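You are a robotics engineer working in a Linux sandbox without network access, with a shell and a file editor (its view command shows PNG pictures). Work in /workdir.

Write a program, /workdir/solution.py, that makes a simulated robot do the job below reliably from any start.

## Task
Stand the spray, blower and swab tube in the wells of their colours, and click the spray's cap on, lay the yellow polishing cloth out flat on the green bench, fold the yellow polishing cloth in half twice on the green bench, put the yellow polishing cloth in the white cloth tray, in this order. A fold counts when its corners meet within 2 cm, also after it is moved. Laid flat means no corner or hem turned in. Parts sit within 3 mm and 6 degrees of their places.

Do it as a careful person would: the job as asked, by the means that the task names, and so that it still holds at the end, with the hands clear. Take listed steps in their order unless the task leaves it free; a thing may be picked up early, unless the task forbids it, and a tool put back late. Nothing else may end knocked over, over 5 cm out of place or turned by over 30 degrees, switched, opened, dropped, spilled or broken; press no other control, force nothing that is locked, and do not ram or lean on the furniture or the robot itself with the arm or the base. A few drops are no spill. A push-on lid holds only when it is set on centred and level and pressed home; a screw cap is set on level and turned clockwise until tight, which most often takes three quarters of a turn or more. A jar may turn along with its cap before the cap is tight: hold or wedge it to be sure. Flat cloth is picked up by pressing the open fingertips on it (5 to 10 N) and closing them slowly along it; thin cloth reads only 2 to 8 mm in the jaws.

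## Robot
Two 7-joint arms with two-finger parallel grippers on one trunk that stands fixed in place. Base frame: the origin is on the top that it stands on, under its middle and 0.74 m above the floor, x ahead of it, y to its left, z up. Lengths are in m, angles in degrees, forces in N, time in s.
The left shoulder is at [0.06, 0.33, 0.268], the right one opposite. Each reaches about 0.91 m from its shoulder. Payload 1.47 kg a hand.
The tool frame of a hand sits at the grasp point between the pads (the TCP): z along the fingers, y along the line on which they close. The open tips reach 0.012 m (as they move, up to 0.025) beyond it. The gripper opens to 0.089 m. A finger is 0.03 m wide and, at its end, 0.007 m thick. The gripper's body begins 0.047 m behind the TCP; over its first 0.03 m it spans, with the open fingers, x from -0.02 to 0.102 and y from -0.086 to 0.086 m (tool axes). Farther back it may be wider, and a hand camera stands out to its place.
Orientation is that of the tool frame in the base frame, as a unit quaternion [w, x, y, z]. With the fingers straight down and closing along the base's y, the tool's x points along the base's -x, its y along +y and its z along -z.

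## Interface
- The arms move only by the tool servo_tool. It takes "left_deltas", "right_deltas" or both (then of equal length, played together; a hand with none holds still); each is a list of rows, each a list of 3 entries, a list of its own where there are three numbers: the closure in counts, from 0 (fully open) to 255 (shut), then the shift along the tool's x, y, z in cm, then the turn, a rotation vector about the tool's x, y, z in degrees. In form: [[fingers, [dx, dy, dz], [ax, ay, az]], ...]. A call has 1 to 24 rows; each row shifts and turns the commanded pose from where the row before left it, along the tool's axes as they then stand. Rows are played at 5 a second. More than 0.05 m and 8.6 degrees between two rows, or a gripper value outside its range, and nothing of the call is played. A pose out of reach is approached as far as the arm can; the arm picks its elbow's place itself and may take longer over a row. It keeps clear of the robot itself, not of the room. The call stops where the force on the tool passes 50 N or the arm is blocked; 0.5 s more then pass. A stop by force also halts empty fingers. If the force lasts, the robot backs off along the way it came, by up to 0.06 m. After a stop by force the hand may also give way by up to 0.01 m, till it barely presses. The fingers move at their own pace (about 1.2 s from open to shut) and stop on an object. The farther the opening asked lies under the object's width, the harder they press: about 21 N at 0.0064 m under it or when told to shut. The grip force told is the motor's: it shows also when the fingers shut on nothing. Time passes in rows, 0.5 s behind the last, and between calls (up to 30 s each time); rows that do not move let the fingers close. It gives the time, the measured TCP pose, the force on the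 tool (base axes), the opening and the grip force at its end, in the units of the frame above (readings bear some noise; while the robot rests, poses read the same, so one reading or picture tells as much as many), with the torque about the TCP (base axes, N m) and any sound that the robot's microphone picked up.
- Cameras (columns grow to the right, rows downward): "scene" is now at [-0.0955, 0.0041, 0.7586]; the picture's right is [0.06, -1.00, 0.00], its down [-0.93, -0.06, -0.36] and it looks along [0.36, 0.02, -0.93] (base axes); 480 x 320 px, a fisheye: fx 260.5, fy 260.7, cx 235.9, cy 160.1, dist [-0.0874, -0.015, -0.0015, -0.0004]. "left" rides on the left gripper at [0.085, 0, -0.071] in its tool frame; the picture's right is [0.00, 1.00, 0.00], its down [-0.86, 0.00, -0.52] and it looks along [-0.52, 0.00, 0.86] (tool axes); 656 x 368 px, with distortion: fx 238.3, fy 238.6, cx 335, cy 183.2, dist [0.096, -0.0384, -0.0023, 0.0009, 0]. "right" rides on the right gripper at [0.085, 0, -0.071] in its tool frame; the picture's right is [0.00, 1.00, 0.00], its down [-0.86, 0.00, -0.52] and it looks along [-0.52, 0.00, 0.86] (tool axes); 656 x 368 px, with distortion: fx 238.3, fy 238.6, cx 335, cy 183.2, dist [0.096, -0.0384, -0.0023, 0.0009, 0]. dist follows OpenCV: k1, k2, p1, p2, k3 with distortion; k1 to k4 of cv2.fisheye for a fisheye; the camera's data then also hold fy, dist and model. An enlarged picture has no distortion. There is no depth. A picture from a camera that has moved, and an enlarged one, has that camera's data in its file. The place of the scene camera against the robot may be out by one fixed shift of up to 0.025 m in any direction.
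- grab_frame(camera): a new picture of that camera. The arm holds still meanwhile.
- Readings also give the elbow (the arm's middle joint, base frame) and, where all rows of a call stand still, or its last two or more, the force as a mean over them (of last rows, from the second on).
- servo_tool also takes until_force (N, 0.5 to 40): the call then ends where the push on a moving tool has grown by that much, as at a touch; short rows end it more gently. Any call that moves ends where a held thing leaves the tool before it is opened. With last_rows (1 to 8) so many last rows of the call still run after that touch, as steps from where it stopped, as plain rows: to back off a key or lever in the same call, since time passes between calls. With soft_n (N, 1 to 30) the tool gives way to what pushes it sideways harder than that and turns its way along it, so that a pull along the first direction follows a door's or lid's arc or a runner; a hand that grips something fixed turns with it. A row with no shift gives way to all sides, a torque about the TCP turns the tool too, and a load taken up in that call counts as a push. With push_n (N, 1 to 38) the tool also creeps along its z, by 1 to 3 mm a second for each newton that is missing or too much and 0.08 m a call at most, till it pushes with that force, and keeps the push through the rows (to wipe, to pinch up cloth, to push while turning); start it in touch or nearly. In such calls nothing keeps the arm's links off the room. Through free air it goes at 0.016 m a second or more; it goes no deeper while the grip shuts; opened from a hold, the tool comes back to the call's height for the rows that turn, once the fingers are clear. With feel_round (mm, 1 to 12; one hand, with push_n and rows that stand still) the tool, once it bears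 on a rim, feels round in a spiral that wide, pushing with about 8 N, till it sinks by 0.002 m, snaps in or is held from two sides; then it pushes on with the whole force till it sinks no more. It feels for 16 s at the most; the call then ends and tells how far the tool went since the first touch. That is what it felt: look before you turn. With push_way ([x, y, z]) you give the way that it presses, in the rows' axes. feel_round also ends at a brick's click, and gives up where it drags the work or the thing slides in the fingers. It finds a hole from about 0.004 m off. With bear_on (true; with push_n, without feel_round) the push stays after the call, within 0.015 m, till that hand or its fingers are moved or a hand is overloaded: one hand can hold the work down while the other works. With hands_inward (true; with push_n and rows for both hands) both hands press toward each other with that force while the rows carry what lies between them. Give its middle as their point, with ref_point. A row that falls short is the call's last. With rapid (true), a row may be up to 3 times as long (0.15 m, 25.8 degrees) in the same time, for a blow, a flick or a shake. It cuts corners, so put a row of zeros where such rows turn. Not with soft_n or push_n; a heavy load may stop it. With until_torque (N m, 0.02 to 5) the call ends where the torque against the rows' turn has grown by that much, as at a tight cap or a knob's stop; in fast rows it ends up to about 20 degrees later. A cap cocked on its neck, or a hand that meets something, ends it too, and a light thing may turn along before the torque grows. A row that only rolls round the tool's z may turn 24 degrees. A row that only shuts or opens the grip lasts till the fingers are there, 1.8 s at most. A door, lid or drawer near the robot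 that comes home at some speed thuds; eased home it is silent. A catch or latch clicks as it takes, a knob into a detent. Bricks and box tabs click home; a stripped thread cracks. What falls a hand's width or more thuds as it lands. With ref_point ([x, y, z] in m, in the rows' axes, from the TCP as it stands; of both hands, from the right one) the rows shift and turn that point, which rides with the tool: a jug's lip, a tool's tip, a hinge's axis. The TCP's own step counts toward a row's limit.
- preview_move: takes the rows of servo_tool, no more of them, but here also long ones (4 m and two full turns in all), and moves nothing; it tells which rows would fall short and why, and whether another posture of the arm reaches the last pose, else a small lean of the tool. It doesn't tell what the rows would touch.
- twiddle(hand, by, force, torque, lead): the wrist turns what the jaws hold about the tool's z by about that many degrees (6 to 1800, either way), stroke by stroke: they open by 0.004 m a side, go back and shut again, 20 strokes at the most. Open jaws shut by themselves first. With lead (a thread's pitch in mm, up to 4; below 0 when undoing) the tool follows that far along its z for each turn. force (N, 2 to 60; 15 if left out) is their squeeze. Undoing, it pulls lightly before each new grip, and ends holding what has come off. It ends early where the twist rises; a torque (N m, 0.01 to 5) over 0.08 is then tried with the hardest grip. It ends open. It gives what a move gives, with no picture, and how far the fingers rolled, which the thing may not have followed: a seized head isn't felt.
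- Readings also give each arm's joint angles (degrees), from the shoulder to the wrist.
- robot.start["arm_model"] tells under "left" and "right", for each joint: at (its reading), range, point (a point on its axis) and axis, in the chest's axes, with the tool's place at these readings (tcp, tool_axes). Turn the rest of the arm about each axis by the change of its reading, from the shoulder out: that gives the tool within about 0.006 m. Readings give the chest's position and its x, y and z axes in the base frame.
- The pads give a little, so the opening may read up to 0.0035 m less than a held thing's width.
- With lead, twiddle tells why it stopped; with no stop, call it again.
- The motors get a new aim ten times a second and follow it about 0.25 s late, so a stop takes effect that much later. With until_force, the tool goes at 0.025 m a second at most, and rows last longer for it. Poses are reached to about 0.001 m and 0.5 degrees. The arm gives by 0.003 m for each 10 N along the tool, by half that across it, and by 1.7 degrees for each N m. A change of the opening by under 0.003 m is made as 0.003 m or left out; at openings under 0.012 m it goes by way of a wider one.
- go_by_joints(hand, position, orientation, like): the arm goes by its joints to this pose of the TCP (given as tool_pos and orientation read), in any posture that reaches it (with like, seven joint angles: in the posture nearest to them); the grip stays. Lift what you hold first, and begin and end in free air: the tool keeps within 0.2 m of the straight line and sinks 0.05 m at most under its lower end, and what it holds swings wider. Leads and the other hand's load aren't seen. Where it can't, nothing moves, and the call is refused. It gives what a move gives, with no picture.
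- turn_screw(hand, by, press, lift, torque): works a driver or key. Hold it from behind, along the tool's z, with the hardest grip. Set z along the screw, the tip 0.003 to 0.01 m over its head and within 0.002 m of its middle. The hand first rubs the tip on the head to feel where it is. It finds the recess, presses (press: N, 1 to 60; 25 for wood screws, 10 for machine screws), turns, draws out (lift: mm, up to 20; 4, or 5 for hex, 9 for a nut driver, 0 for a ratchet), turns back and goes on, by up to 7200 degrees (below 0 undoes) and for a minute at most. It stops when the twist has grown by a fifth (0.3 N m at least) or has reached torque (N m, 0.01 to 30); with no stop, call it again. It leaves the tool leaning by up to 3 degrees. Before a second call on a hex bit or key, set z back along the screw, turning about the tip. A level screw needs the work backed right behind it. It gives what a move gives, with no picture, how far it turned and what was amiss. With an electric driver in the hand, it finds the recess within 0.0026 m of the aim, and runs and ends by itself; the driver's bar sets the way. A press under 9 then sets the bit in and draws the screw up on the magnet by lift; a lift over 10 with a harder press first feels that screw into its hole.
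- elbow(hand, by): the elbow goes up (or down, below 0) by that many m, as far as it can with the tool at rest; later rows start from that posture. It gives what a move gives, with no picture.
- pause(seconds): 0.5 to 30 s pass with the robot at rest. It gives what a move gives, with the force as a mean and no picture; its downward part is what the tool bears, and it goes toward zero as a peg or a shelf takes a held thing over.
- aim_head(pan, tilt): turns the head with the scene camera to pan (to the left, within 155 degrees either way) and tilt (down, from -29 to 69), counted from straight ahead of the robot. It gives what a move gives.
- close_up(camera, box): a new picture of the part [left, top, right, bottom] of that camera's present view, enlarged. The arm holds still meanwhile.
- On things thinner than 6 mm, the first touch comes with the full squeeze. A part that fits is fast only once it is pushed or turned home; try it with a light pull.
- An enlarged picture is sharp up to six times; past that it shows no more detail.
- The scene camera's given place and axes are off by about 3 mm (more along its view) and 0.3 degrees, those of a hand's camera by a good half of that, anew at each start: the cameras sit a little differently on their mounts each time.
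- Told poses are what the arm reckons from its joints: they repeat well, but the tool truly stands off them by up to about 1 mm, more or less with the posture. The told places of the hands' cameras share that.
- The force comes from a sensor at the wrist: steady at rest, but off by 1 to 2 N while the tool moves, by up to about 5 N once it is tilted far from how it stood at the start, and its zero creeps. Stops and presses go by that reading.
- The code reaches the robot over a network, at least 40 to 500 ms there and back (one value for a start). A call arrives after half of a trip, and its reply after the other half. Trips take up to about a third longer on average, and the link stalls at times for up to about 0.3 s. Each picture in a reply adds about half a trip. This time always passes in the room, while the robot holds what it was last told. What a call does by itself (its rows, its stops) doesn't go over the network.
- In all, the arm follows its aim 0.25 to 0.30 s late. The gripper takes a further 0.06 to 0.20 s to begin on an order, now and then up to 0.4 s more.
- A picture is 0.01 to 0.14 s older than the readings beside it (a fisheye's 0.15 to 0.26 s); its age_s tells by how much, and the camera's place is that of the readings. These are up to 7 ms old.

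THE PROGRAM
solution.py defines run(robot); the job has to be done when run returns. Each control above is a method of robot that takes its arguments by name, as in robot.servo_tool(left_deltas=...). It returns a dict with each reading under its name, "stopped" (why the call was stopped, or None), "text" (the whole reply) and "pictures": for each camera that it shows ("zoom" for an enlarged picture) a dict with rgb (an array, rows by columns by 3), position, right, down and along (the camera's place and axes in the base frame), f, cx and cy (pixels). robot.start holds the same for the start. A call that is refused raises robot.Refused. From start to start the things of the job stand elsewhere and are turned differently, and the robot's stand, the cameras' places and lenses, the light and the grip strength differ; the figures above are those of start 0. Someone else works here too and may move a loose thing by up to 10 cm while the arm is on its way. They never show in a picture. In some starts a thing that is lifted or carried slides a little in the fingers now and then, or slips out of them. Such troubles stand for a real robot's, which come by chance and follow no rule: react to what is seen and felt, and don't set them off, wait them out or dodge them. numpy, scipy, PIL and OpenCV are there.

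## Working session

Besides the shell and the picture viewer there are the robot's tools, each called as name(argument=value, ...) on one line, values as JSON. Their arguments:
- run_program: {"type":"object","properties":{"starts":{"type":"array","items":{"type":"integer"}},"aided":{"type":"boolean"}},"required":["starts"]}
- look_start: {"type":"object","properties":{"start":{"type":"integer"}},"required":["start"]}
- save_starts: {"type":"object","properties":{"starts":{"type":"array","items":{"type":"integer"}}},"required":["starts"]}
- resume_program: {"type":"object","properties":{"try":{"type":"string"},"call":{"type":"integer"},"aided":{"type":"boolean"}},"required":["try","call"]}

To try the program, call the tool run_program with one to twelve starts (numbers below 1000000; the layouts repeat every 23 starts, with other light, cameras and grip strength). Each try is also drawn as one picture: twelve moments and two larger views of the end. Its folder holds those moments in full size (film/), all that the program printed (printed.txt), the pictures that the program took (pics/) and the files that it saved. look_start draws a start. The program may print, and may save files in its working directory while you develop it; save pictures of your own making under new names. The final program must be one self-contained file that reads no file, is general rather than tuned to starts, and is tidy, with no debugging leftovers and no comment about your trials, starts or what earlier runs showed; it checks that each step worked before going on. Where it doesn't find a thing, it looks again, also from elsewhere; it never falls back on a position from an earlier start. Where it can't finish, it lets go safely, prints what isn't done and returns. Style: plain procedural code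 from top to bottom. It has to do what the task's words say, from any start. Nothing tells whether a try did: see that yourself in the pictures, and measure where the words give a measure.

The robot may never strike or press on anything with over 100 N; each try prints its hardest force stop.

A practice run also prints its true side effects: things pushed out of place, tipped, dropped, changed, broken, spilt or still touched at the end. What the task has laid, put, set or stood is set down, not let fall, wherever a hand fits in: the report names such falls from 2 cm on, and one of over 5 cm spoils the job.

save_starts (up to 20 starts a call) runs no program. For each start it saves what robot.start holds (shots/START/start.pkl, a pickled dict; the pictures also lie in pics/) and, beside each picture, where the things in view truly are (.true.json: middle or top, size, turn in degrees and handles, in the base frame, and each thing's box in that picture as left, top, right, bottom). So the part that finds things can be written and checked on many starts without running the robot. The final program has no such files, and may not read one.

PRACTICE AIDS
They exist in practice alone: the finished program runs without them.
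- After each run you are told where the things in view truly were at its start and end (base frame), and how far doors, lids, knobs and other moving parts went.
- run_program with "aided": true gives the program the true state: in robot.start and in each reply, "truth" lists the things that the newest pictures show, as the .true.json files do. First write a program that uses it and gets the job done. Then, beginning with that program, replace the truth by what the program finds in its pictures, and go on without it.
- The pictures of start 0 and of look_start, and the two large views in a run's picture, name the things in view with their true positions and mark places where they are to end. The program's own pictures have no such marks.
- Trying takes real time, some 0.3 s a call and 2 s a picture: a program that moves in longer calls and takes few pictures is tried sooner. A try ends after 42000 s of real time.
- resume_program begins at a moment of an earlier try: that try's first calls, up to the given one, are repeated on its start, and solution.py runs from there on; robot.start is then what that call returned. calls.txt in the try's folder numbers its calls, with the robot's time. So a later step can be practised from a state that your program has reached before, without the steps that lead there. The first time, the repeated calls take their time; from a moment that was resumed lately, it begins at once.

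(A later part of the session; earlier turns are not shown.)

```bash
cd /workdir; cat src/f_fold.py src/z_main.py
```

```text
# ---------------------------------------------------------------- the first fold

LOWER_LAG = 0.21       # how far the lower hem trails the hands when half of the cloth has been laid


def take_corner(hand, spot, own):
    """Looks at a corner of the flat cloth from close by, and scoops up its hem beside it."""
    point, hem, end = spot
    out = cross(hem, UP)
    for _ in range(3):
        move({hand: leaning(hand, at_height(point, 0.09), yaw_of(hem) + own)})
        guess = point + end * OFF_CORNER * hem + OFF_HEM * out
        corner = corner_near(photograph(hand), guess, -end * hem, -out)
        if corner is None or norm(at_height(corner - guess, 0)) > 0.025:
            raise Trouble("the cloth's corner is not where it was")
        if pinch(hand, point + at_height(corner - guess, 0), out, yaw_of(hem) + own):
            return
    raise Trouble("the fingers missed the cloth")


def lower_hem():
    """The middle of the place for the lower hem: along x, up to the far edge, where the left hand can get under it."""
    _, far, right, _ = free_area()
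    return vec(far - 0.018 - CLOTH[1] / 2, max(right + 0.08, far - 0.555), 0)


def laying_over(grips, half, middle, yaw):
    """The waypoints that bring the held hem down on the lower hem, which runs through middle along yaw."""
    points = [middle - 0.1 * heading(yaw - 90) + 0.075 * UP] + landing(middle + 0.002 * heading(yaw - 90), yaw - 90)
    return through(grips, [(point, yaw, half) for point in points])


def laying_half(grips, half, way):
    """The waypoints that sweep the lower half of the hanging cloth onto the bench and turn back over it, or None."""
    hang, hem = CLOTH[0] - OFF_HEM, lower_hem()
    profile = ((-0.08, hang + 0.02), (0.075, hang - 0.03), (LOWER_LAG, 0.09), (0.15, 0.087), (0.1, 0.075))
    waypoints = through(grips, [(hem - ahead * heading(way) + z * UP, way + 90, half) for ahead, z in profile])
    return waypoints if is_clear(waypoints + laying_over(grips, half, hem, way + 90)) else None


def first_fold_plans(corners):
    """Ways to take the flat cloth by both ends of a long hem."""
    hems = sorted(hems_of(corners), key=lambda hem: -norm(hem[0]["point"] - hem[1]["point"]))[:2]
    hung = lower_hem() + [0, -0.05, CLOTH[0]]
    for (a, b), (first, last) in itertools.product(sorted(hems, key=lambda hem: -hem[0]["onward"] @ [1, -1, 0]),
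                                                   (HANDS, HANDS[::-1])):
        yield plan_hold({first: corner_pinch(a, -1), last: corner_pinch(b, 1)}, -90, hung, laying_half)


def fold_lengthwise(points):
    """Hangs the flat cloth by a long hem, lays its lower half on the bench, and lays the upper half back over that."""
    plan = first_plan(first_fold_plans(fit_rectangle(points)))
    grips, way = plan["grips"], plan["way"]
    hover_over(plan["poses"])
    for hand, (_, own) in grips.items():
        take_corner(hand, plan["spots"][hand], own)
    first, last = (tips_of(hand) for hand in grips)
    half = max(norm(last - first) / 2 - 0.001, CLOTH[1] / 2 - OFF_CORNER - 0.004)
    draw(lifting(grips, (first + last) / 2, yaw_of(last - first), half, plan["hung"], way))
    draw(first_plan([laying_half(grips, half, way)]))
    along = heading(way + 90)
    first, last = (corner_near(photograph(hand), lower_hem() + end * (half + OFF_CORNER) * along, -end * along,
                               -heading(way), 0.002) for hand, (end, _) in grips.items())
    if first is None or last is None or abs(norm(last - first) - CLOTH[1]) > 0.025:
        raise Trouble("the cloth's lower half did not lie flat")
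    draw(laying_over(grips, half, (first + last) / 2, yaw_of(last - first)), step=0.015)
    let_go(grips, heading(yaw_of(last - first) - 90))
    lift_off(grips)


# ---------------------------------------------------------------- the second fold

OVERHANG = 0.023       # how far the strip is slid over the bench's edge, to be taken by its faces
OFF_SIDE = 0.065       # how far from its open corner the strip's end is taken


def look_at_folded(layers):
    """The corners of the folded cloth, counterclockwise from the near open one. Makes sure that it is neat."""
    corners, _, stray = shape_of(look_at_cloth(("left", (lower_hem() + [0.12, 0.07, 0.3], downward(0, 10)))))
    corners = np.roll(corners, -np.argmin(corners @ [1, 1, 0]), 0) * [1, 1, 0]
    excess = norm(np.roll(corners, -1, 0) - corners) - np.tile([2 * CLOTH[1] / layers, CLOTH[0] / 2], 2) - 0.004
    if stray > 0.025 or np.abs(excess).max() > 0.025:
        raise Trouble("the cloth's corners do not meet")
    return corners


def bench_edge(picture, y):
    """Where the bench's far edge is in x, as a picture shows it on both sides of y."""
    x, across = np.meshgrid(free_area()[1] + np.arange(-0.03, 0.03, 0.0005), y + np.linspace(-0.2, 0.2, 41))
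    bench = sample(picture["colour"]["bench"], project(picture, np.stack([x, across, 0 * x], -1)))
    clear = (bench[:, :20].min(1) > 0.5) & (bench[:, -20:].max(1) < 0.5)
    if clear.sum() < 3:
        raise Trouble("the bench's edge was not found")
    return x[0, 0] + 0.0005 * np.median((bench[clear] > 0.3).sum(1))


def slide(corners, distance, inside):
    """Slides the folded cloth along its first crease, by a fingertip that far inside it."""
    along = unit(corners[2] - corners[3])
    spot = (corners[2] - (0.025 + max(distance, 0.02)) * along if distance > 0 else corners[3] + 0.07 * along)
    pose = tips_at(spot - inside * cross(UP, along) + 0.004 * UP, downward(yaw_of(along) - 90))
    hover_over({"left": pose})
    state["opening"]["left"] = 0
    move({"left": shifted(pose, 0.03 * UP)})
    glide({"left": pose}, step=0.007)
    play({"left": [shifted(pose, share * distance * along) for share in np.r_[0, 0, np.linspace(0, 1, 11)]]}, push_n=3)
    glide({"left": shifted(pose_of("left"), 0.04 * UP)}, step=0.02)


def end_pose(tip, along, lean, width=0):
    """The pose in which the left hand leans out along the strip, with its far fingertip at a point."""
    return pinned(tip, turn(cross(UP, along), lean) @ downward(yaw_of(along) - 90), width, -along)


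def end_route(origin, along, stations):
    """Waypoints for a held end through stations (ahead of origin, height, lean), leaning less where reach is short."""
    return [{"left": first_plan(pose for pose in (end_pose(origin + ahead * along + z * UP, along, less)
                                                  for less in range(lean, -60, -3))
                                if all(posture("left", shifted(pose, more * along)) for more in (0, 0.01)))}
            for ahead, z, lean in stations]


def far_end(corners):
    """The spot of the folded cloth's far end that is to be taken, its way along, and how far it overhangs the edge."""
    along = unit(corners[1] - corners[0] + corners[2] - corners[3])
    end = corners[1] + OFF_SIDE * unit(corners[2] - corners[1])
    return end, along, (end[0] - state["edge"]) / along[0]


def clamp_end(corners, layers):
    """Brings a finger up under the overhanging far end, and shuts the other on it. Returns whether it has all layers."""
    end, along, overhang = far_end(corners)
    spot = end - overhang * along

    def path(lean):
        deep = 0.01 - 0.08 * np.sin(np.radians(lean))
        return [end_pose(spot + out * along + z * UP, along, lean, 0.08)
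                for out, z in ((0.044, 0.03), (0.044, deep), (0.02, deep), (0.011, -0.008), (0.005, 0.002))]
    lean = first_plan(lean for lean in (25, 22, 19, 16) if all(posture("left", pose) for pose in path(lean)))
    hover_over({"left": path(lean)[0]})
    state["opening"]["left"] = 0.08
    move({"left": path(lean)[0]})
    move({"left": path(lean)[1]}, step=0.012)
    move(*({"left": pose} for pose in path(lean)[2:]), step=0.005)
    widths = np.r_[np.linspace(0.08, 0.012, 16), [0] * 4]
    play({"left": [end_pose(spot + 0.005 * along + (0.005 - width / 27) * UP, along, lean, width) for width in widths]},
         widths)
    for _ in range(5):
        if reading("left", "width") > (layers + 3) * THICKNESS:
            command("pause", seconds=1)
    if reading("left", "width") > (layers + 0.2) * THICKNESS:
        return True
    let_go(["left"], along)
    return False


def take_end(corners, layers):
    """Slides the folded cloth over the bench's edge and takes all layers of that end. Returns the cloth's corners."""
    state["edge"] = bench_edge(photograph("left"), corners[1][1])
    for _ in range(5):
        short = OVERHANG - far_end(corners)[2]
        if abs(short) > 0.004:
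            slide(corners, short + 0.001, 0.012 if layers == 2 else CLOTH[0] / 4)
        elif clamp_end(corners, layers):
            return corners
        corners = look_at_folded(layers)
    raise Trouble("the folded cloth's end could not be taken")


def fold_crosswise(corners):
    """Hangs the strip by its far end, draws the other end up over the bench's edge, and lays the held end on that.

    So all four corners come to lie by the edge, where the packet can be taken by them."""
    end, along, _ = far_end(take_end(corners, 2))
    in_jaws, origin = (end - tips_of("left")) @ along, vec(state["edge"], end[1], 0)
    hang, along = CLOTH[1] - in_jaws, heading(0)
    lag = hang - 0.005
    draw(end_route(origin, along, (
        (-0.03, 0.08, 10), (-0.15, 0.28, 0), (-0.15, hang + 0.03, 0), (0.04, hang + 0.025, 0), (0.04, hang - 0.04, 0),
        (-0.03, hang - 0.055, 0), (-0.15, 0.22, -10), (0.07 - lag, 0.09, -15), (0.02 - lag, 0.05, -15), (-lag, 0.05, -15),
        (0.04 - lag, 0.075, -10), (-0.22, 0.088, 0), (-0.12, 0.075, 12), (-0.07, 0.055, 20))))
    corner = corner_near(photograph("left"), origin + [-0.007, -OFF_SIDE, 0], -along, cross(UP, along))
    if corner is None or norm(corner - origin - [-0.007, -OFF_SIDE, 0]) > 0.025:
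        raise Trouble("the strip's lower half did not lie well")
    draw(end_route(corner + [-in_jaws, OFF_SIDE, 0], along, ((-0.02, 0.025, 25), (0, 0.008, 25))), step=0.015)
    let_go(["left"], along)


# ---------------------------------------------------------------- stowing the cloth

def look_at_tray():
    """Finds the tray anew. Returns the outline of the cloth, where that is in view."""
    x, y, _ = state["tray"]
    picture = look_from("right", (vec(x + 0.07, y, 0.26), downward(0, 5)))
    tray = find_tray(picture)
    state["tray"] = state["tray"] if tray is None else tray
    return cloth_outline(picture, TRAY_FLOOR + 0.004)


def stow_cloth(corners):
    """Takes the packet by the end where its corners are, so that they stay together, and lays it in the tray."""
    corners = take_end(corners, 4)
    end, along, _ = far_end(corners)
    start = at_height(tips_of("left"), 0)
    hang = ((start - corners) @ along).max()
    x, y, yaw = state["tray"]
    way = heading(wrap(2 * yaw) / 2)
    goal = vec(x, y, TRAY_FLOOR) + turn(UP, yaw_of(way) - yaw_of(along)) @ (start - corners.mean(0) - 0.01 * along)
    draw(end_route(start, along, ((-0.01, 0.04, 15), (-0.06, 0.14, 0), (-0.12, hang + 0.05, 0)))
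         + end_route(goal, way, ((-hang, hang + 0.05, 0), (-hang, hang + 0.005, 0), (0.05 - hang, hang - 0.03, 0),
                                 (-0.045, 0.08, 10), (-0.01, 0.035, 20), (0, 0.007, 25))), step=0.02)
    let_go(["left"], way, 0.022)


def check_stowed():
    """Makes sure that the packet lies in the tray, and is still neat."""
    points = look_at_tray()
    x, y, yaw = state["tray"]
    if points is None or np.any(np.abs((points - [x, y, 0]) @ turn(UP, yaw))[:, :2] > TRAY_HALF[:2]):
        raise Trouble("the cloth does not lie in the tray")
    _, sides, stray = shape_of(points)
    if stray > 0.025 or np.abs(np.sort(sides) - np.repeat(CLOTH, 2) / 2 - 0.004).max() > 0.025:
        raise Trouble("the cloth's corners do not meet")


# ---------------------------------------------------------------- the job

def let_go_safely():
    """Sets down whatever the hands hold."""
    for hand in HANDS:
        if state["opening"][hand] == 0 and reading(hand, "width") > 0.009:
            position, axes = pose_of(hand)
            glide({hand: (at_height(position, FINGER_REACH), axes)}, step=0.005, until_force=4)
            set_opening([hand], min(reading(hand, "width") + 0.014, OPEN))
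    holding = [hand for hand in HANDS if state["opening"][hand] == 0 and has_cloth([hand])]
    if holding:
        set_down(holding)


def attempt(step, *arguments):
    """Runs a step. Returns what went wrong, or None."""
    try:
        step(*arguments)
        return None
    except Trouble as trouble:
        if step is not let_go_safely:
            attempt(let_go_safely)
        return str(trouble)


def do_cloth():
    fold_lengthwise(spread_cloth())
    fold_crosswise(look_at_folded(2))
    look_at_tray()
    stow_cloth(look_at_folded(4))
    check_stowed()


def clear_hand(hand):
    rise(hand)
    swing(hand, parking(hand))


def run(robot):
    state.update(robot=robot, pose={}, mount={}, bench_colour={}, things={}, done=[], wells=None, tray=None,
                 bench=False, heard="", doubts=[], opening=dict.fromkeys(HANDS, OPEN))
    take_readings(robot.start)
    undone = {"the job": attempt(survey_bench)}
    if not undone["the job"]:
        for name in 2 * list(THINGS):
            if name not in state["done"] and (name != "cap" or "spray" in state["done"]):
                undone[f"putting the {name} in its place"] = attempt(put_home, name)
        if "spray" not in state["done"]:
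            undone["putting the cap in its place"] = "the spray is not in its well"
        for _ in range(3):
            undone["folding and stowing the cloth"] = attempt(do_cloth)
            if not undone["folding and stowing the cloth"]:
                break
    for hand in HANDS:
        undone[f"taking the {hand} hand clear"] = attempt(clear_hand, hand)
    for step, reason in undone.items():
        if reason:
            print(f"Not done: {step}, as {reason}.")
    for doubt in state["doubts"]:
        print(f"Not sure: {doubt}.")
```

```bash
cd /workdir; cat src/a_core.py src/b_vision.py
```

```text
"""Racks a spray, a blower and a swab tube, caps the spray, then spreads, folds and stows a cloth.

Lengths are in m and angles in degrees. A pose is a pair (position, rotation matrix) in the base frame.
"""
import itertools

import cv2
import numpy as np
from scipy import ndimage, optimize
from scipy.spatial.transform import Rotation

HANDS = ("left", "right")
SIDE = {"left": 1, "right": -1}
UP = np.array([0.0, 0.0, 1.0])
OPEN = 0.0888
FINGER_REACH = 0.0245  # from the TCP to the tips of nearly shut fingers
WALL_X = -0.19
TRAVEL_Z = 0.23        # at this height a hand passes over everything on the bench

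state = {}             # the robot, its last readings and what is known of the bench


class Trouble(Exception):
    """A step did not work."""


# ---------------------------------------------------------------- geometry

def vec(*values):
    return np.array(values, float)


def norm(v):
    return np.sqrt(np.square(v).sum(-1))


def unit(v):
    return v / max((v @ v) ** 0.5, 1e-9)


def cross(a, b):
    return vec(a[1] * b[2] - a[2] * b[1], a[2] * b[0] - a[0] * b[2], a[0] * b[1] - a[1] * b[0])


def at_height(point, z):
    return vec(point[0], point[1], z)


def heading(yaw):
    return vec(np.cos(np.radians(yaw)), np.sin(np.radians(yaw)), 0)


def yaw_of(v):
    return np.degrees(np.arctan2(v[1], v[0]))


def wrap(angle):
    return (angle + 180) % 360 - 180


def turn(axis, angle):
    return cv2.Rodrigues(np.radians(angle) * np.asarray(axis, float))[0]


def angle_about(axis, a, b):
    return np.degrees(np.arctan2(cross(a, b) @ axis, a @ b))


def downward(yaw, tilt=0):
    """Fingers down, the camera on the side of yaw; tilt leans the fingers toward that side."""
    return turn(UP, yaw) @ np.diag([1.0, -1.0, -1.0]) @ turn([0, 1, 0], tilt)


def shifted(pose, shift):
    return pose[0] + shift, pose[1]


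def between(a, b, share):
    spin = Rotation.from_matrix(a[1].T @ b[1]).as_rotvec()
    return a[0] + (b[0] - a[0]) * share, a[1] @ cv2.Rodrigues(spin * share)[0]


def turn_between(a, b):
    return np.degrees(np.arccos(np.clip((np.trace(a[1].T @ b[1]) - 1) / 2, -1, 1)))


# ---------------------------------------------------------------- reach and clearance

def shoulder(hand):
    return vec(0.06, 0.33 * SIDE[hand], 0.268)


def posture(hand, pose):
    """Joint angles, elbow and wrist of an easy elbow-up posture for a pose, or None if there is none."""
    upper, fore = 0.2977, 0.3512
    along = pose[1][:, 2]
    knuckle = pose[0] - 0.247 * along - shoulder(hand)
    offset = unit(cross(along, cross(UP, knuckle)))
    for _ in range(12):
        wrist = knuckle - 0.076 * offset
        out, span = unit(at_height(wrist, 0)), min(max(norm(wrist), 0.1), 0.645)
        lean = np.arctan2(wrist @ out, wrist[2]) - np.arccos((upper**2 + span**2 - fore**2) / (2 * upper * span))
        elbow = upper * (out * np.sin(lean) + UP * np.cos(lean))
        slope = np.arctan2((wrist - elbow) @ out, (wrist - elbow)[2]) + np.radians(12.75)
        forearm = out * np.sin(slope) + UP * np.cos(slope)
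        wanted = unit(forearm - (forearm @ along) * along)
        wanted *= np.sign(wanted @ cross(along, cross(UP, out)))
        miss, offset = norm(wanted - offset), unit(offset + 1.5 * wanted)
        if miss < 0.01:
            break
    hinge, mirror, j2 = cross(offset, along), -SIDE[hand], np.degrees(lean) - 10.16
    joints = vec(mirror * yaw_of(out), j2, 0, (np.degrees(slope) - j2) % 360,
                 mirror * angle_about(forearm, cross(UP, out), hinge), angle_about(hinge, forearm, along),
                 mirror * angle_about(along, offset, pose[1][:, 0]))
    easy = (miss < 0.05 and span < 0.635 and abs(joints[0]) < 125 and joints[3] < 177 and abs(joints[4]) < 75
            and -85 < joints[5] < 165 and abs(joints[6]) < 166 and shoulder(hand)[0] + elbow[0] > WALL_X + 0.135)
    return (joints, shoulder(hand) + elbow, shoulder(hand) + wrist) if easy else None


def finger_reach(width):
    """From the TCP to the fingertips, which move in arcs."""
    return np.interp(width, (0, 0.022, 0.044, 0.067, OPEN), (FINGER_REACH, 0.0253, 0.0238, 0.0196, 0.0123))


def hand_spheres(pose, width):
    """Spheres (x, y, z, radius) that cover a hand with this opening."""
    tip = min(finger_reach(width), FINGER_REACH)
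    spheres = [(0.091, 0, -0.083, 0.023), (0.055, 0, -0.11, 0.012), (-0.045, 0, -0.1, 0.025),
               (0, 0, -0.072, 0.026), (0, 0, -0.17, 0.042), (0, 0, -0.225, 0.048)]
    for s in (-1, 1):
        spheres += [(0, s * 0.027, -0.072, 0.026), (0, s * 0.017, -0.115, 0.037),
                    (0, s * (0.042 + 0.34 * width), -0.056, 0.016), (0, s * (width / 2 + 0.008), -0.025, 0.015)]
        spheres += [(x, s * (width / 2 + 0.005), z, 0.007) for x in (-0.009, 0.009) for z in (tip - 0.006, 0)]
    spheres = np.array(spheres)
    return np.c_[pose[0] + spheres[:, :3] @ pose[1].T, spheres[:, 3]]


def gap_to_posts(spheres, posts):
    """The least gap between spheres and upright cylinders (x, y, radius, top)."""
    posts = np.array(posts, float).reshape(-1, 4)
    aside = norm(spheres[:, None, :2] - posts[:, :2]) - posts[:, 2]
    above = spheres[:, None, 2] - posts[:, 3]
    gaps = np.hypot(np.maximum(aside, 0), np.maximum(above, 0)) - spheres[:, None, 3]
    return gaps.min(initial=1.0)


def robot_posts():
    return [(0, 0, 0.05, 1.0)] + [(*shoulder(hand)[:2], 0.065, 0.36) for hand in HANDS]


def backed_off(pose, distance):
    return shifted(pose, -distance * pose[1][:, 2])


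def raised(pose, z):
    return at_height(pose[0], max(z, pose[0][2])), pose[1]


def unfolded(hand, pose, radius=0.3):
    """A pose shifted outward till the wrist is this far from the shoulder, lest the elbow swing back to the wall."""
    wrist = at_height(backed_off(pose, 0.247)[0] - shoulder(hand), 0)
    return shifted(pose, max(radius - norm(wrist), 0) * unit(wrist))


def approach(hand, pose):
    """The poses from travel height down to a pose."""
    return [unfolded(hand, raised(backed_off(pose, 0.1), TRAVEL_Z)), shifted(backed_off(pose, 0.045), 0.03 * UP),
            backed_off(pose, 0.025), pose]


# ---------------------------------------------------------------- moving

def command(name, **arguments):
    robot = state["robot"]
    try:
        reply = getattr(robot, name)(**arguments)
    except robot.Refused as refusal:
        raise Trouble(f"{name} was refused: {refusal}")
    if "left_tool_pos" in reply:
        take_readings(reply)
    state["heard"] += str(reply.get("heard") or "")
    return reply


def take_readings(reply):
    state["readings"] = reply
    for hand in HANDS:
        w, x, y, z = reading(hand, "orientation")
        state["pose"][hand] = vec(*reading(hand, "tool_pos")), Rotation.from_quat([x, y, z, w]).as_matrix()


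def reading(hand, name):
    return state["readings"][f"{hand}_{name}"]


def pose_of(hand):
    return state["pose"][hand]


def play(paths, openings=None, **options):
    """Sends the hands through lists of poses and of openings, one row each. Returns why they stopped early, or None."""
    rows = {}
    for hand, path in paths.items():
        widths = [state["opening"][hand]] * len(path) if openings is None else openings
        state["opening"][hand] = widths[-1]
        rows[hand] = [[int(round(255 * (1 - width / OPEN))), (100 * a[1].T @ (b[0] - a[0])).tolist(),
                       Rotation.from_matrix(a[1].T @ b[1]).as_rotvec(degrees=True).round(6).tolist()]
                      for width, a, b in zip(widths, [pose_of(hand)] + path, path)]
    for first in range(0, len(path), 24):
        part = {f"{hand}_deltas": rows[hand][first:first + 24] for hand in rows}
        stopped = command("servo_tool", **part, **options)["stopped"]
        if stopped:
            return stopped
    return None


def glide(*waypoints, step=0.04, **options):
    """Moves straight through waypoints ({hand: pose}). Returns why it stopped early, or None."""
    last = {hand: pose_of(hand) for hand in waypoints[0]}
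    paths = {hand: [] for hand in last}
    for goal in waypoints:
        count = 1 + int(max(max(norm(goal[hand][0] - last[hand][0]) / step,
                                turn_between(last[hand], goal[hand]) / 8) for hand in goal))
        for hand in goal:
            paths[hand] += [between(last[hand], goal[hand], (k + 1) / count) for k in range(count)]
        last = goal
    return play(paths, **options)


def move(*waypoints, step=0.04):
    """Moves straight through waypoints and makes sure that the hands arrived."""
    stopped = glide(*waypoints, step=step)
    if stopped or any(norm(pose_of(hand)[0] - pose[0]) > 0.012 for hand, pose in waypoints[-1].items()):
        raise Trouble(f"a move fell short ({stopped or 'out of reach'})")


def set_opening(hands, width):
    play({hand: [pose_of(hand)] for hand in hands}, [width])


def swing(hand, pose):
    """Takes an empty hand by its joints through free air, into an easy posture."""
    x, y, z, w = Rotation.from_matrix(pose[1]).as_quat().tolist()
    easy = posture(hand, pose)
    if easy is None:
        raise Trouble("a pose is out of easy reach")
    stopped = command("go_by_joints", hand=hand, position=pose[0].tolist(), orientation=[w, x, y, z],
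                      like=easy[0].tolist())["stopped"]
    if stopped:
        raise Trouble(f"a move fell short ({stopped})")


# ---------------------------------------------------------------- seeing

def project(picture, points):
    """Pixel places of points in the base frame."""
    seen = (np.asarray(points) - picture["position"]) @ picture["axes"].T
    depth = np.maximum(seen[..., 2], 1e-3)
    x, y = seen[..., 0] / depth, seen[..., 1] / depth
    k1, k2, p1, p2, k3 = picture["dist"]
    r2 = np.minimum(x * x + y * y, 3)
    scale = 1 + r2 * (k1 + r2 * (k2 + r2 * k3))
    x, y = x * scale + 2 * p1 * x * y + p2 * (r2 + 2 * x * x), y * scale + 2 * p2 * x * y + p1 * (r2 + 2 * y * y)
    return np.stack([picture["cx"] + picture["f"] * x, picture["cy"] + picture["fy"] * y], -1)


def point_under(picture, pixel, z):
    """The point at height z that a pixel shows."""
    lens = vec([picture["f"], 0, picture["cx"]], [0, picture["fy"], picture["cy"]], [0, 0, 1])
    ray = np.append(cv2.undistortPoints(vec([pixel]), lens, vec(*picture["dist"])).ravel(), 1) @ picture["axes"]
    return picture["position"] + ray * (z - picture["position"][2]) / min(ray[2], -1e-3)


def ramp(values, low, high):
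    return np.clip((values - low) / (high - low), 0, 1)


def develop(hand, shot):
    """Adds the corrected camera place and a map of each colour, judged against the bench's green.

    The camera's place is steadier than the tool's readings, so the hand's pose is taken from it."""
    picture = {"fy": shot["f"], "dist": np.zeros(5), **shot, "blurred": {},
               "axes": np.array([shot["right"], shot["down"], shot["along"]])}
    position, axes = pose_of(hand)
    mount = state["mount"].setdefault(hand, dict(
        picture, position=(shot["position"] - position) @ axes, axes=picture["axes"] @ axes, shift=np.zeros(3)))
    axes = Rotation.from_matrix(picture["axes"].T @ mount["axes"]).as_matrix()
    state["pose"][hand] = shot["position"] - axes @ mount["position"], axes
    picture["position"] = shot["position"] + axes @ mount["shift"]
    picture["smooth"] = cv2.GaussianBlur(np.float32(shot["rgb"]), (0, 0), 0.8)
    r, g, b = cv2.split(picture["smooth"] + 4)
    warm, cold = np.log(r / g), np.log(b / g)
    greenish = (warm > -0.7) & (warm < -0.12) & (cold > -0.35) & (cold < 0.1) & (cold > warm)
    if greenish.mean() > 0.12 or hand not in state["bench_colour"]:
        state["bench_colour"][hand] = [np.median(channel[greenish]) for channel in (warm, cold, g)]
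    bench_warm, bench_cold, bench_light = state["bench_colour"][hand]
    warm, cold, light = warm - bench_warm, cold - bench_cold, g / bench_light
    blue = cold - 0.5 * warm
    picture["light"] = light
    picture["colour"] = {
        "red": ramp(warm + np.minimum(cold, 0), 0.4, 0.9),
        "green": ramp(np.minimum(-warm, -cold), 0.04, 0.24),
        "blue": ramp(blue, 0.08, 0.28),
        "navy": ramp(blue, 0.2, 0.5),
        "pale": ramp(blue, 0.15, 0.28) * ramp(-blue, -0.55, -0.42) * ramp(light, 0.7, 0.9),
        "yellow": ramp(np.minimum(-cold, 2 * warm), 0.15, 0.75),
        "white": ramp(warm, 0.04, 0.16) * ramp(-np.abs(blue), -0.3, -0.2) * ramp(light, 0.8, 1.1),
        "bench": ramp(-np.maximum(np.abs(warm), 2 * np.abs(cold)), -0.22, -0.14) * ramp(light, 0.3, 0.5),
        "dark": ramp(-light, -0.85, -0.4)}
    return picture


def photograph(hand):
    return develop(hand, command("grab_frame", camera=hand)["pictures"][hand])


def close_up(hand, points, margin=12):
    """An enlarged picture of these points, taken by a hand's camera."""
    position, axes = pose_of(hand)
    mount = state["mount"][hand]
    pixels = project(dict(mount, position=position + axes @ mount["position"], axes=mount["axes"] @ axes.T),
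                     np.reshape(points, (-1, 3)))
    size = vec(*mount["rgb"].shape[1::-1])
    half = size / 2 * np.clip(((np.ptp(pixels, axis=0) + 2 * margin) / size).max(), 0.25, 1)
    middle = np.clip((pixels.min(0) + pixels.max(0)) / 2, half, size - half)
    box = [int(edge) for edge in (*(middle - half), *(middle + half))]
    return develop(hand, command("close_up", camera=hand, box=box)["pictures"]["zoom"])


def sample(image, pixels):
    pixels = np.float32(pixels)
    return cv2.remap(image, pixels.reshape(-1, pixels.shape[-2], 2), None, cv2.INTER_LINEAR)


def in_view(picture, points):
    pixels = project(picture, points)
    return np.all((pixels > 2) & (pixels < vec(*picture["rgb"].shape[1::-1]) - 4), -1)


def bench_grid(cell):
    """The points of a map of the bench's top; rows run along x, columns along y."""
    x, y = np.mgrid[WALL_X:0.8:cell, -0.7:0.7:cell]
    return np.stack([x, y, 0 * x], -1)


def outline(picture, points, count=96):
    """Spots along the outline of a convex body in a picture, their outward normals, and its length."""
    hull = cv2.convexHull(np.float32(project(picture, points)))[:, 0]
    edges = np.roll(hull, -1, 0) - hull
    ends = np.cumsum(norm(edges) + 1e-6)
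    marks = (np.arange(count) + 0.5) / count * ends[-1]
    index = np.searchsorted(ends, marks)
    ways = edges[index] / (norm(edges[index])[:, None] + 1e-6)
    return hull[index] + edges[index] - ways * (ends[index] - marks)[:, None], ways[:, ::-1] * [1, -1], ends[-1]


def contrast(picture, parts, gap, crisp=False):
    """How much of the outlines of coloured parts (colour, points) lies on that colour's border: 0 to 1.

    With crisp, a spot counts most where it lies on the very middle of the picture's edge."""
    total = length = 0
    for colour, points in parts:
        if (colour, gap) not in picture["blurred"]:
            picture["blurred"][colour, gap] = cv2.GaussianBlur(picture["colour"][colour], (0, 0), gap / 2)
        spots, outward, size = outline(picture, points)
        inside, outside = sample(picture["blurred"][colour, gap], [spots - gap * outward, spots + gap * outward])
        worth = inside - outside
        if crisp:
            a, b, c, d = sample(picture["smooth"], [spots + k * outward for k in (-3.5, -0.8, 0.8, 3.5)])
            worth = np.maximum(worth, 0) * norm(b - c) / (norm(a - d) + 12)
        total, length = total + worth.mean() * size, length + size
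    return total / length


def fit(picture, model, guess, reach):
    """Adjusts the parameters of model(parameters), starting about reach around a guess.

    Returns the score and the parameters."""
    best, reach = np.array(guess, float), np.array(reach)
    pixels = reach[0] * picture["f"] / norm(model(best)[0][1].mean(0) - picture["position"])
    for gap, crisp in ((np.clip(round(pixels), 2, 16), False), (np.clip(round(pixels / 3), 2, 5), False), (3, True)):
        steps = reach * (0.7 if crisp else gap) / pixels
        best = best + steps * optimize.minimize(
            lambda v: -contrast(picture, model(best + v * steps), gap, crisp), np.zeros(len(best)),
            method="Nelder-Mead", options=dict(initial_simplex=np.eye(len(best) + 1, len(best), -1),
                                               xatol=0.06, fatol=1, maxfev=150)).x
    return contrast(picture, model(best), 2), best


def blobs(picture, colour, least=12):
    """The middles of the largest patches of a colour."""
    patches = cv2.morphologyEx(np.uint8(picture["colour"][colour] > 0.5), cv2.MORPH_OPEN, np.ones((3, 3)))
    _, _, stats, middles = cv2.connectedComponentsWithStats(patches)
    areas = stats[1:, cv2.CC_STAT_AREA]
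    return [middles[1 + k] for k in np.argsort(-areas)[:6] if areas[k] >= least]


def blank(picture, parts):
    """A copy of a picture without the colours of these parts."""
    colours = dict(picture["colour"])
    for colour, points in parts:
        cover = np.ones_like(colours[colour])
        cv2.fillConvexPoly(cover, cv2.convexHull(np.int32(np.clip(project(picture, points), -5000, 5000))), 0)
        for name in ("blue", "navy", "pale") if colour in ("blue", "navy") else (colour,):
            colours[name] = colours[name] * cv2.erode(cover, np.ones((5, 5)))
    return dict(picture, colour=colours, blurred={})


def fingertips(pose):
    corners = [itertools.product((-0.0138, 0.0162), (s * 0.0444, s * 0.0514), (-0.007, 0.0103)) for s in (-1, 1)]
    return [("dark", pose[0] + vec(*box) @ pose[1].T) for box in corners]


def calibrate_camera(hand):
    """Finds how a hand's camera truly sits, from where it sees the open fingertips."""
    photograph(hand)
    picture = close_up(hand, [points for _, points in fingertips(pose_of(hand))])
    pose = pose_of(hand)
    score, shift = fit(picture, lambda v: fingertips(shifted(pose, -pose[1] @ v)), np.zeros(3), [0.002] * 3)
    if score > 0.25 and norm(shift) < 0.008:
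        state["mount"][hand]["shift"] += shift
```

```bash
cd /workdir; cat src/e_cloth.py
```

```text
# ---------------------------------------------------------------- seeing the cloth

CLOTH = (0.29, 0.37)   # its short and its long side
THICKNESS = 0.001
CELL = 0.002           # the spacing of the points of its outline


def free_area():
    """The limits (near, far, right, left) of the bench's clear part, beside the tray and the rack."""
    top = cv2.morphologyEx(np.uint8(state["bench"]), cv2.MORPH_OPEN, np.ones((7, 7)))
    grid = bench_grid(0.005)
    beside = max(tray_parts(*state["tray"])[0][1][:, 1].max(), *(well[1] + 0.035 for well in state["wells"].values()))
    return 0.13, grid[top.sum(1) > 20, 0, 0].max(), beside, grid[0, top.sum(0) > 20, 1].max()


def cloth_outline(picture, z=0.003):
    """Evenly spaced points around the cloth, counterclockwise, or None."""
    grid = bench_grid(CELL)
    _, far, _, left = free_area()
    yellow = sample(picture["colour"]["yellow"], project(picture, grid + z * UP)) > 0.45
    yellow &= (grid[..., 0] < far + 0.05) & (grid[..., 1] < left + 0.01) & (grid[..., 1] > state["tray"][1] - 0.2)
    borders, _ = cv2.findContours(cv2.morphologyEx(np.uint8(yellow), cv2.MORPH_OPEN, np.ones((3, 3))),
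                                  cv2.RETR_EXTERNAL, cv2.CHAIN_APPROX_NONE)
    border = max(borders, key=cv2.contourArea, default=None)
    if border is None or cv2.contourArea(border) * CELL**2 < 0.006:
        return None
    points = ndimage.gaussian_filter1d(grid[border[:, 0, 1], border[:, 0, 0]], 1, axis=0, mode="wrap")
    points = points if area_of(points) > 0 else points[::-1]
    way = np.cumsum(norm(points - np.roll(points, 1, 0)))
    return np.transpose([np.interp(np.arange(0, way[-1], CELL), way, values, period=way[-1]) for values in points.T])


def area_of(points):
    return np.cross(points, np.roll(points, -1, 0))[:, 2].sum() / 2


def look_at_cloth(*first):
    """The cloth's outline as seen from above; first are lookouts to try before the usual ones."""
    for hand, pose in first + (("left", (vec(0.48, 0.16, 0.42), downward(0, 5))),
                               ("right", (vec(0.40, -0.12, 0.40), downward(60, 15))),
                               ("left", (vec(0.42, 0.10, 0.30), downward(-30, -15)))):
        points = cloth_outline(look_from(hand, pose))
        if points is not None:
            sharper = cloth_outline(close_up(hand, points, 20))
            return points if sharper is None else sharper
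    raise Trouble("the cloth was not found")


def corner_near(picture, guess, u, v, z=0.003):
    """The corner within 4 cm of a guess whose hems run off along u and v, or None."""
    steps = np.arange(-0.04, 0.1, 0.001)
    grid = at_height(guess, z) + steps[:, None, None] * u + steps[:, None] * v
    yellow, bench = (sample(picture["colour"][name], project(picture, grid)) for name in ("yellow", "bench"))
    bench = np.maximum(bench, grid[..., 0] > free_area()[1])
    borders = [np.maximum(np.gradient(yellow, axis=axis), 0) * ndimage.maximum_filter(bench, 11) for axis in (0, 1)]
    runs = [np.cumsum(ndimage.gaussian_filter1d(border, 2, axis), 1 - axis) for axis, border in enumerate(borders)]
    hems = np.array([runs[0][:80, 50:130] - runs[0][:80, 5:85], runs[1][50:130, :80] - runs[1][5:85, :80]])
    best = np.unravel_index(np.argmax(np.sqrt(np.maximum(hems, 0)).sum(0)), (80, 80))
    return at_height(grid[best], 0) if hems[:, best[0], best[1]].min() > 1.2 else None


def line_through(points):
    """The middle and the direction of a run of points, and how far they stray from that line."""
    middle = points.mean(0)
    way = np.linalg.svd(points - middle, full_matrices=False)[2][0]
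    return middle, way * np.sign(way @ (points[-1] - points[0])), np.std((points - middle) @ cross(UP, way))


def find_tips(points):
    """The jutting spots of an outline, each with the ways of its two edges and how much it is like a true corner."""
    ahead, behind = np.roll(points, -8, 0) - points, points - np.roll(points, 8, 0)
    bend = np.degrees(np.arctan2(np.cross(behind, ahead)[:, 2], (behind * ahead).sum(1)))
    tips = []
    for index in np.flatnonzero((bend > 35) & (bend == ndimage.maximum_filter1d(bend, 19, mode="wrap"))):
        (_, onward, stray_a), (_, back, stray_b) = (
            line_through(points.take(index + way * np.arange(3, 19), 0, mode="wrap")) for way in (1, -1))
        angle = angle_about(UP, onward, back) % 360
        worth = (ramp(-abs(angle - 88), -50, -12) * (0.4 + 0.6 * ramp(bend[index], 45, 75))
                 * (0.5 + 0.5 * ramp(-max(stray_a, stray_b), -0.002, -0.0006)))
        tips.append(dict(index=index, point=points[index], onward=onward, back=back, angle=angle, worth=worth))
    return tips


def fit_rectangle(points):
    """The corners of the four-sided figure whose sides follow the outline best, counterclockwise."""
    corners = np.c_[cv2.boxPoints(cv2.minAreaRect(np.float32(points[:, :2]))), np.zeros(4)]
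    corners = corners if area_of(corners) > 0 else corners[::-1]
    sides = []
    for a, b in zip(corners, np.roll(corners, -1, 0)):
        along, inward = (points - a) @ (b - a) / norm(b - a) ** 2, (points - a) @ cross(UP, unit(b - a))
        run = points[(np.abs(along - 0.5) < 0.42) & (inward < 0.045)]
        if len(run) < 10:
            return corners
        sides.append(line_through(run[np.argsort(run @ (b - a))]))
    return np.array([a + u * cross(b - a, v)[2] / cross(u, v)[2]
                     for (a, u, _), (b, v, _) in zip(sides[-1:] + sides, sides)])


def shape_of(points):
    """The corners of the outline's rectangle, its sides' lengths, and how far the outline strays from it."""
    corners = fit_rectangle(points)
    polygon = np.float32(corners[:, :2])
    stray = max(abs(cv2.pointPolygonTest(polygon, point[:2].tolist(), True)) for point in points)
    missing = max(norm(points - corner).min() for corner in corners)
    return corners, norm(np.roll(corners, -1, 0) - corners), max(stray, missing)


def unevenness(points, sides=CLOTH):
    """How far an outline is from a rectangle with these sides."""
    _, found, stray = shape_of(points)
    return max(stray, np.abs(np.sort(found) - np.repeat(sides, 2)).max())


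def hems_of(corners):
    """The sides of a rectangle, each as a pair of tips."""
    tips = [dict(point=corners[k], onward=unit(corners[k - 3] - corners[k]), back=unit(corners[k - 1] - corners[k]))
            for k in range(4)]
    return list(zip(tips, tips[1:] + tips))


# ---------------------------------------------------------------- holding the cloth

PINCH = 0.036          # the opening with which flat cloth is pinched
OFF_HEM = 0.044        # how far inside a hem the inner finger stands then, so that the outer one bears on the hem
OFF_CORNER = 0.037     # how far from a corner a hem is pinched


def tips_of(hand):
    return pose_of(hand)[0] + FINGER_REACH * pose_of(hand)[1][:, 2]


def tips_at(point, axes):
    """The pose in which the shut fingertips are over a point, their lowest edge at its height."""
    return point - FINGER_REACH * axes[:, 2] + (0.015 * abs(axes[2, 0]) + 0.007 * abs(axes[2, 1])) * UP, axes


def pinned(tip, axes, width, toward):
    """The pose in which one fingertip is at a point, and the other lies width away on the side of toward."""
    return tip - finger_reach(width) * axes[:, 2] + width / 2 * np.sign(axes[:, 1] @ toward) * axes[:, 1], axes


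def leaning(hand, tips, yaw):
    """The pose with the fingertips at a point, the fingers as nearly straight down as the arm's reach allows."""
    out = at_height(tips - shoulder(hand), 0)
    reach = np.clip(norm(out), 0.235 + 0.42 * tips[2], 0.07 + np.sqrt(0.615**2 - tips[2] ** 2))
    lean = np.degrees(np.arcsin(np.clip((reach - norm(out)) / 0.247, -0.9, 0.9)))
    return tips_at(tips, turn(cross(UP, unit(out)), lean) @ downward(yaw))


def arm_spheres(hand, pose):
    _, elbow, wrist = posture(hand, pose)
    links = np.vstack([np.linspace(shoulder(hand), elbow, 4), np.linspace(elbow, wrist, 6)])
    return np.vstack([hand_spheres(pose, PINCH), np.c_[links, np.full(len(links), 0.055)]])


def is_clear(waypoints):
    """Whether the hands can go through waypoints in easy postures, clear of each other and of the bench's things."""
    posts = bench_posts()
    if any(clearance(hand, [point[hand] for point in waypoints], PINCH, posts) < 0.004 for hand in waypoints[0]):
        return False
    for point in waypoints if len(waypoints[0]) == 2 else []:
        a, b = (arm_spheres(hand, point[hand]) for hand in HANDS)
        if (norm(a[:, None, :3] - b[:, :3]) - a[:, None, 3] - b[:, 3]).min() < 0.012:
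            return False
    return True


def poses_at(grips, middle, yaw, half):
    """The poses of hands that hold the cloth on a line; grips tells each hand's end of it and its own turn from it."""
    return {hand: leaning(hand, middle + end * half * heading(yaw), yaw + own) for hand, (end, own) in grips.items()}


def through(grips, stations):
    """Waypoints through stations (middle, yaw, half), close enough together to follow their curve."""
    waypoints = []
    for a, b in zip(stations, stations[1:]):
        swept = wrap(b[1] - a[1])
        count = 1 + int(max(norm(b[0] - a[0]) / 0.07, abs(swept) / 15))
        waypoints += [poses_at(grips, a[0] + share * (b[0] - a[0]), a[1] + share * swept, a[2] + share * (b[2] - a[2]))
                      for share in np.arange(count) / count]
    return waypoints + [poses_at(grips, *stations[-1])]


def landing(hem, way):
    """The points through which the fingertips bring a held hem down on a point, facing the yaw way."""
    profile = ((0.03, 0.04), (-0.005, 0.022), (-0.004, 0.013), (0, 0.005))
    return [hem - (OFF_HEM + behind) * heading(way) + z * UP for behind, z in profile]


def laying(grips, half, way, length, hem):
    """The waypoints that draw hanging cloth along the yaw way till its held hem lies at a point, or None.

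    Its lower edge is first swept flat over the bench, lest it roll under."""
    near, _, right, _ = free_area()
    hang = length - OFF_HEM
    for run_up in (0.1, 0.07, 0.04, 0.01, -0.02):
        profile = ((run_up + 0.04, hang + 0.022), (run_up + 0.02, hang + 0.005), (0.2 * run_up - 0.03, hang - 0.04))
        points = [hem - (length + behind) * heading(way) + z * UP for behind, z in profile] + landing(hem, way)
        waypoints = through(grips, [(point, way + 90, half) for point in points])
        if points[0][0] > near + 0.02 and points[0][1] > right + half and is_clear(waypoints):
            return waypoints
    return None


def lifting(grips, middle, yaw, half, hung, way):
    """The waypoints that lift a held edge to the point hung, turned to face along the yaw way."""
    return through(grips, [(at_height(middle, 0.3 * hung[2]), yaw, half),
                           (at_height(middle, min(hung[2], 0.24)), yaw, half), (hung, way + 90, half)])


def plan_hold(spots, way, hung, lay, halves=()):
    """How hands can pinch their spots, hang the cloth at the point hung and lay it down facing the yaw way, or None.

    A spot is (point, way of the held edge, end of that edge); lay(grips, half, way) plans the laying."""
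    (first, edge, _), (last, _, _) = (pick(spots.values(), key=lambda spot: spot[2]) for pick in (min, max))
    middle, yaw, half = (first + last) / 2, yaw_of(last - first if len(spots) == 2 else edge), norm(last - first) / 2
    for turns in itertools.product((0, 180), repeat=len(spots)):
        grips = {hand: (spots[hand][2], own) for hand, own in zip(spots, turns)}
        poses = {hand: pinned(point + 0.003 * UP, downward(yaw_of(edge) + grips[hand][1]), PINCH, cross(edge, UP))
                 for hand, (point, edge, _) in spots.items()}
        lift = lifting(grips, middle, yaw, half, hung, way)
        if is_clear([poses] + lift) and all(lay(grips, max(half, wide), way) for wide in halves or [half]):
            return dict(spots=spots, poses=poses, grips=grips, lift=lift, hung=hung, half=half, way=way, lay=lay)
    return None


def first_plan(plans):
    plan = next(filter(None, plans), None)
    if plan is None:
        raise Trouble("there is no room to take the cloth")
    return plan


def has_cloth(hands):
    return all(reading(hand, "width") > 0.0007 for hand in hands)


def aloft(hand, pose):
    return leaning(hand, at_height(pose[0], TRAVEL_Z - 0.02), yaw_of(pose[1][:, 0]))


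def hover_over(poses):
    """Brings the hands to travel height over these poses."""
    for count, hand in enumerate(sorted(poses)):
        (swing if count else send_alone)(hand, aloft(hand, poses[hand]))


def pinch(hand, point, out, yaw, width=PINCH):
    """Pins the cloth at a point with one finger, and sweeps the other up to it from the side of out.

    Returns whether it has taken cloth."""
    def pose(opening, z):
        return pinned(at_height(point, z), downward(yaw), opening, out)
    state["opening"][hand] = width
    move({hand: pose(width, 0.04)}, step=0.03)
    set_opening([hand], width)
    glide({hand: pose(width, 0.012)}, {hand: pose(width, 0.003)}, step=0.007)
    play({hand: [pose_of(hand)] * 4}, push_n=7, bear_on=True)
    z, openings = pose_of(hand)[0][2] - pose(width, 0)[0][2], np.r_[np.linspace(width, 0.012, 9), [0] * 4]
    play({hand: [pose(opening, z) for opening in openings]}, openings, push_n=7)
    if not has_cloth([hand]):
        glide({hand: raised(pose_of(hand), 0.06)}, step=0.015)
    return has_cloth([hand])


def draw(waypoints, step=0.025):
    """Carries the cloth through waypoints, and makes sure that the hands still have it."""
    raise_elbows(waypoints[0])
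    move(*waypoints, step=step)
    if not has_cloth(waypoints[0]):
        raise Trouble("the cloth slipped from the fingers")


def inward(hand, hands):
    """The way from a hand to the middle of these hands."""
    return unit(at_height(np.mean([tips_of(other) for other in hands], 0) - tips_of(hand), 0))


def let_go(hands, way, opening=PINCH + 0.003):
    """Draws the leading fingers away; where the hands are level and low, pressed down so that they smooth the pinch out.

    Then lifts the hands a little, nearer together lest the cloth cling to them."""
    widths = np.r_[[0] * 3, np.linspace(0.012, opening, 9), [opening] * 2]
    for hand in hands:
        tips, axes = tips_of(hand), pose_of(hand)[1]
        press = dict(push_n=5) if tips[2] < 0.01 and abs(axes[2, 1]) < 0.02 else {}
        play({hand: [shifted(pinned(tips, axes, width, way), (not press) * width * abs(axes[2, 1]) * UP)
                     for width in widths]}, widths, **press)
    glide({hand: shifted(pose_of(hand), 0.005 * UP) for hand in hands},
          {hand: shifted(pose_of(hand), 0.012 * inward(hand, hands) + 0.035 * UP) for hand in hands}, step=0.01)


def lift_off(hands):
    """Takes the empty hands up to travel height, and feels whether the cloth still ties them together."""
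    for _ in range(3):
        set_opening(hands, 0.05)
        raise_elbows(hands)
        closer = {hand: 0.015 * inward(hand, hands) for hand in hands}
        glide({hand: aloft(hand, shifted(pose_of(hand), closer[hand])) for hand in hands})
        if len(hands) == 1 or not glide({hand: shifted(pose_of(hand), -3 * closer[hand]) for hand in hands},
                                        step=0.01, until_force=5):
            return
        glide({hand: shifted(pose_of(hand), 3 * closer[hand] - 0.12 * UP) for hand in hands}, step=0.02)
    raise Trouble("the cloth clings to the fingers")


def set_down(hands):
    """Lowers whatever cloth the hands still hold to the bench, and lets go."""
    near, far, right, left = free_area()
    holding = [hand for hand in hands if has_cloth([hand]) and state["opening"][hand] == 0]
    if holding:
        middle = np.mean([tips_of(hand) for hand in holding], 0)
        shift = np.clip(middle, (near + 0.2, right + 0.1, 0.012), (far - 0.15, left - 0.2, 0.012)) - middle
        shift *= 1 if middle[2] > 0.05 else UP
        glide({hand: leaning(hand, tips_of(hand) + shift + 0.01 * inward(hand, holding), yaw_of(pose_of(hand)[1][:, 0]))
               for hand in holding}, step=0.03)
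    let_go(hands, np.zeros(3))
    lift_off(hands)


def stretch(grips, middle, yaw, half):
    """Draws the hands apart till the cloth between them is taut. Returns half their distance."""
    glide(*(poses_at(grips, middle, yaw, wider) for wider in np.arange(half, 0.24, 0.02)), step=0.01, until_force=2.5)
    return norm(tips_of("left") - tips_of("right")) / 2


# ---------------------------------------------------------------- spreading the cloth

def corner_pinch(tip, end):
    """Where to pinch a tip at the first (-1) or the last (1) end of a hem, and that hem's counterclockwise way."""
    hem = tip["onward"] if end < 0 else -tip["back"]
    return tip["point"] - end * OFF_CORNER * hem + OFF_HEM * cross(UP, hem), hem, end


def rank_pairs(points, released):
    """Pairs of tips in counterclockwise order, with first those most likely to be the two ends of one hem."""
    ranked = []
    for a, b in itertools.permutations(find_tips(points), 2):
        chord = b["point"] - a["point"]
        run = points.take(range(a["index"], b["index"] + len(points) * (b["index"] < a["index"])), 0, mode="wrap")
        if norm(chord) > 0.23 and len(run) < 0.56 * len(points):
            straight = ramp(-np.abs((run - a["point"]) @ cross(UP, unit(chord))).max(), -0.06, -0.015)
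            side = max(ramp(-abs(norm(chord) - length + 0.008), -0.05, -0.015) for length in CLOTH)
            again = sum(any(norm(tip["point"] - spot) < 0.075 for spot in released) for tip in (a, b))
            ranked.append((a["worth"] + b["worth"] + side * (0.4 + 0.6 * straight) + 2 * min(norm(chord), 0.42)
                           - (0, 0.2, 0.9)[again], a, b))
    ranked.sort(key=lambda pair: -pair[0])
    return [(a, b) for worth, a, b in ranked if worth > max(1.3, ranked[0][0] - 0.7)]


def spreading(grips, half, way):
    """The waypoints that lay the whole cloth down along the yaw way, or None."""
    _, far, right, left = free_area()
    width = 2 * (half + OFF_CORNER)
    length = np.interp(width, (0.1, 0.3, 0.35, 0.4, 0.46), (0.43, CLOTH[1], CLOTH[0], CLOTH[0], 0.24))
    middle = vec(far - 0.03 - (max(width, 0.32) if way % 180 else length) / 2, (right + left) / 2 - 0.01, 0)
    return laying(grips, half, way, length, middle + length / 2 * heading(way))


def spread_plans(points, released):
    """Ways to take the cloth, the best first: by two tips, else by one, which draws it out for the next round.

    It is always laid down with the outer fingers leading, so that its hem is not left turned in."""
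    _, _, right, left = free_area()
    hung = vec(0.4, (right + left) / 2 - 0.04, 0.34)
    hems = hems_of(fit_rectangle(points)) if area_of(points) > 0.8 * CLOTH[0] * CLOTH[1] else []
    for a, b in rank_pairs(points, released) + hems:
        options = [({"right": corner_pinch(a, -1), "left": corner_pinch(b, 1)}, 0),
                   ({"left": corner_pinch(a, -1), "right": corner_pinch(b, 1)}, 180)]
        for spots, way in options[::1 if a["point"][1] < b["point"][1] else -1]:
            yield plan_hold(spots, way, hung, spreading, [side / 2 - OFF_CORNER for side in CLOTH])
    tips = sorted(find_tips(points), key=lambda tip: -tip["worth"] - 4 * norm(tip["point"] - points.mean(0)))
    for (hand, way), tip, end in itertools.product((("left", 90), ("right", 0), ("right", -90)), tips, (-1, 1)):
        yield plan_hold({hand: corner_pinch(tip, end)}, way, hung + 0.1 * UP, spreading)


def hang_and_lay(plan):
    """Carries out a plan to take the cloth up and lay it down. Returns where the hands let it go."""
    grips, way, half = plan["grips"], plan["way"], plan["half"]
    hover_over(plan["poses"])
    for hand, (point, hem, _) in plan["spots"].items():
        out, yaw = cross(hem, UP), yaw_of(hem) + grips[hand][1]
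        if not (pinch(hand, point, out, yaw) or pinch(hand, point + 0.008 * out, out, yaw, PINCH + 0.006)):
            raise Trouble("the fingers missed the cloth")
    draw(plan["lift"])
    half = half and stretch(grips, plan["hung"], way + 90, half)
    draw(first_plan(plan["lay"](grips, half + more, way) for more in (0, 0.002, 0.004)))
    released = [at_height(tips_of(hand), 0) for hand in grips]
    let_go(grips, heading(way))
    lift_off(grips)
    return released


def spread_cloth():
    """Lays the cloth out flat. Returns its outline."""
    released = []
    for count in range(16):
        points = look_at_cloth()
        if unevenness(points) < (0.011 if count < 9 else 0.016):
            return points
        plan = first_plan(spread_plans(points, released))
        try:
            released = hang_and_lay(plan)
        except Trouble:
            released = [point for point, _, _ in plan["spots"].values()]
            set_down(plan["grips"])
    raise Trouble("the cloth could not be laid out flat")
```

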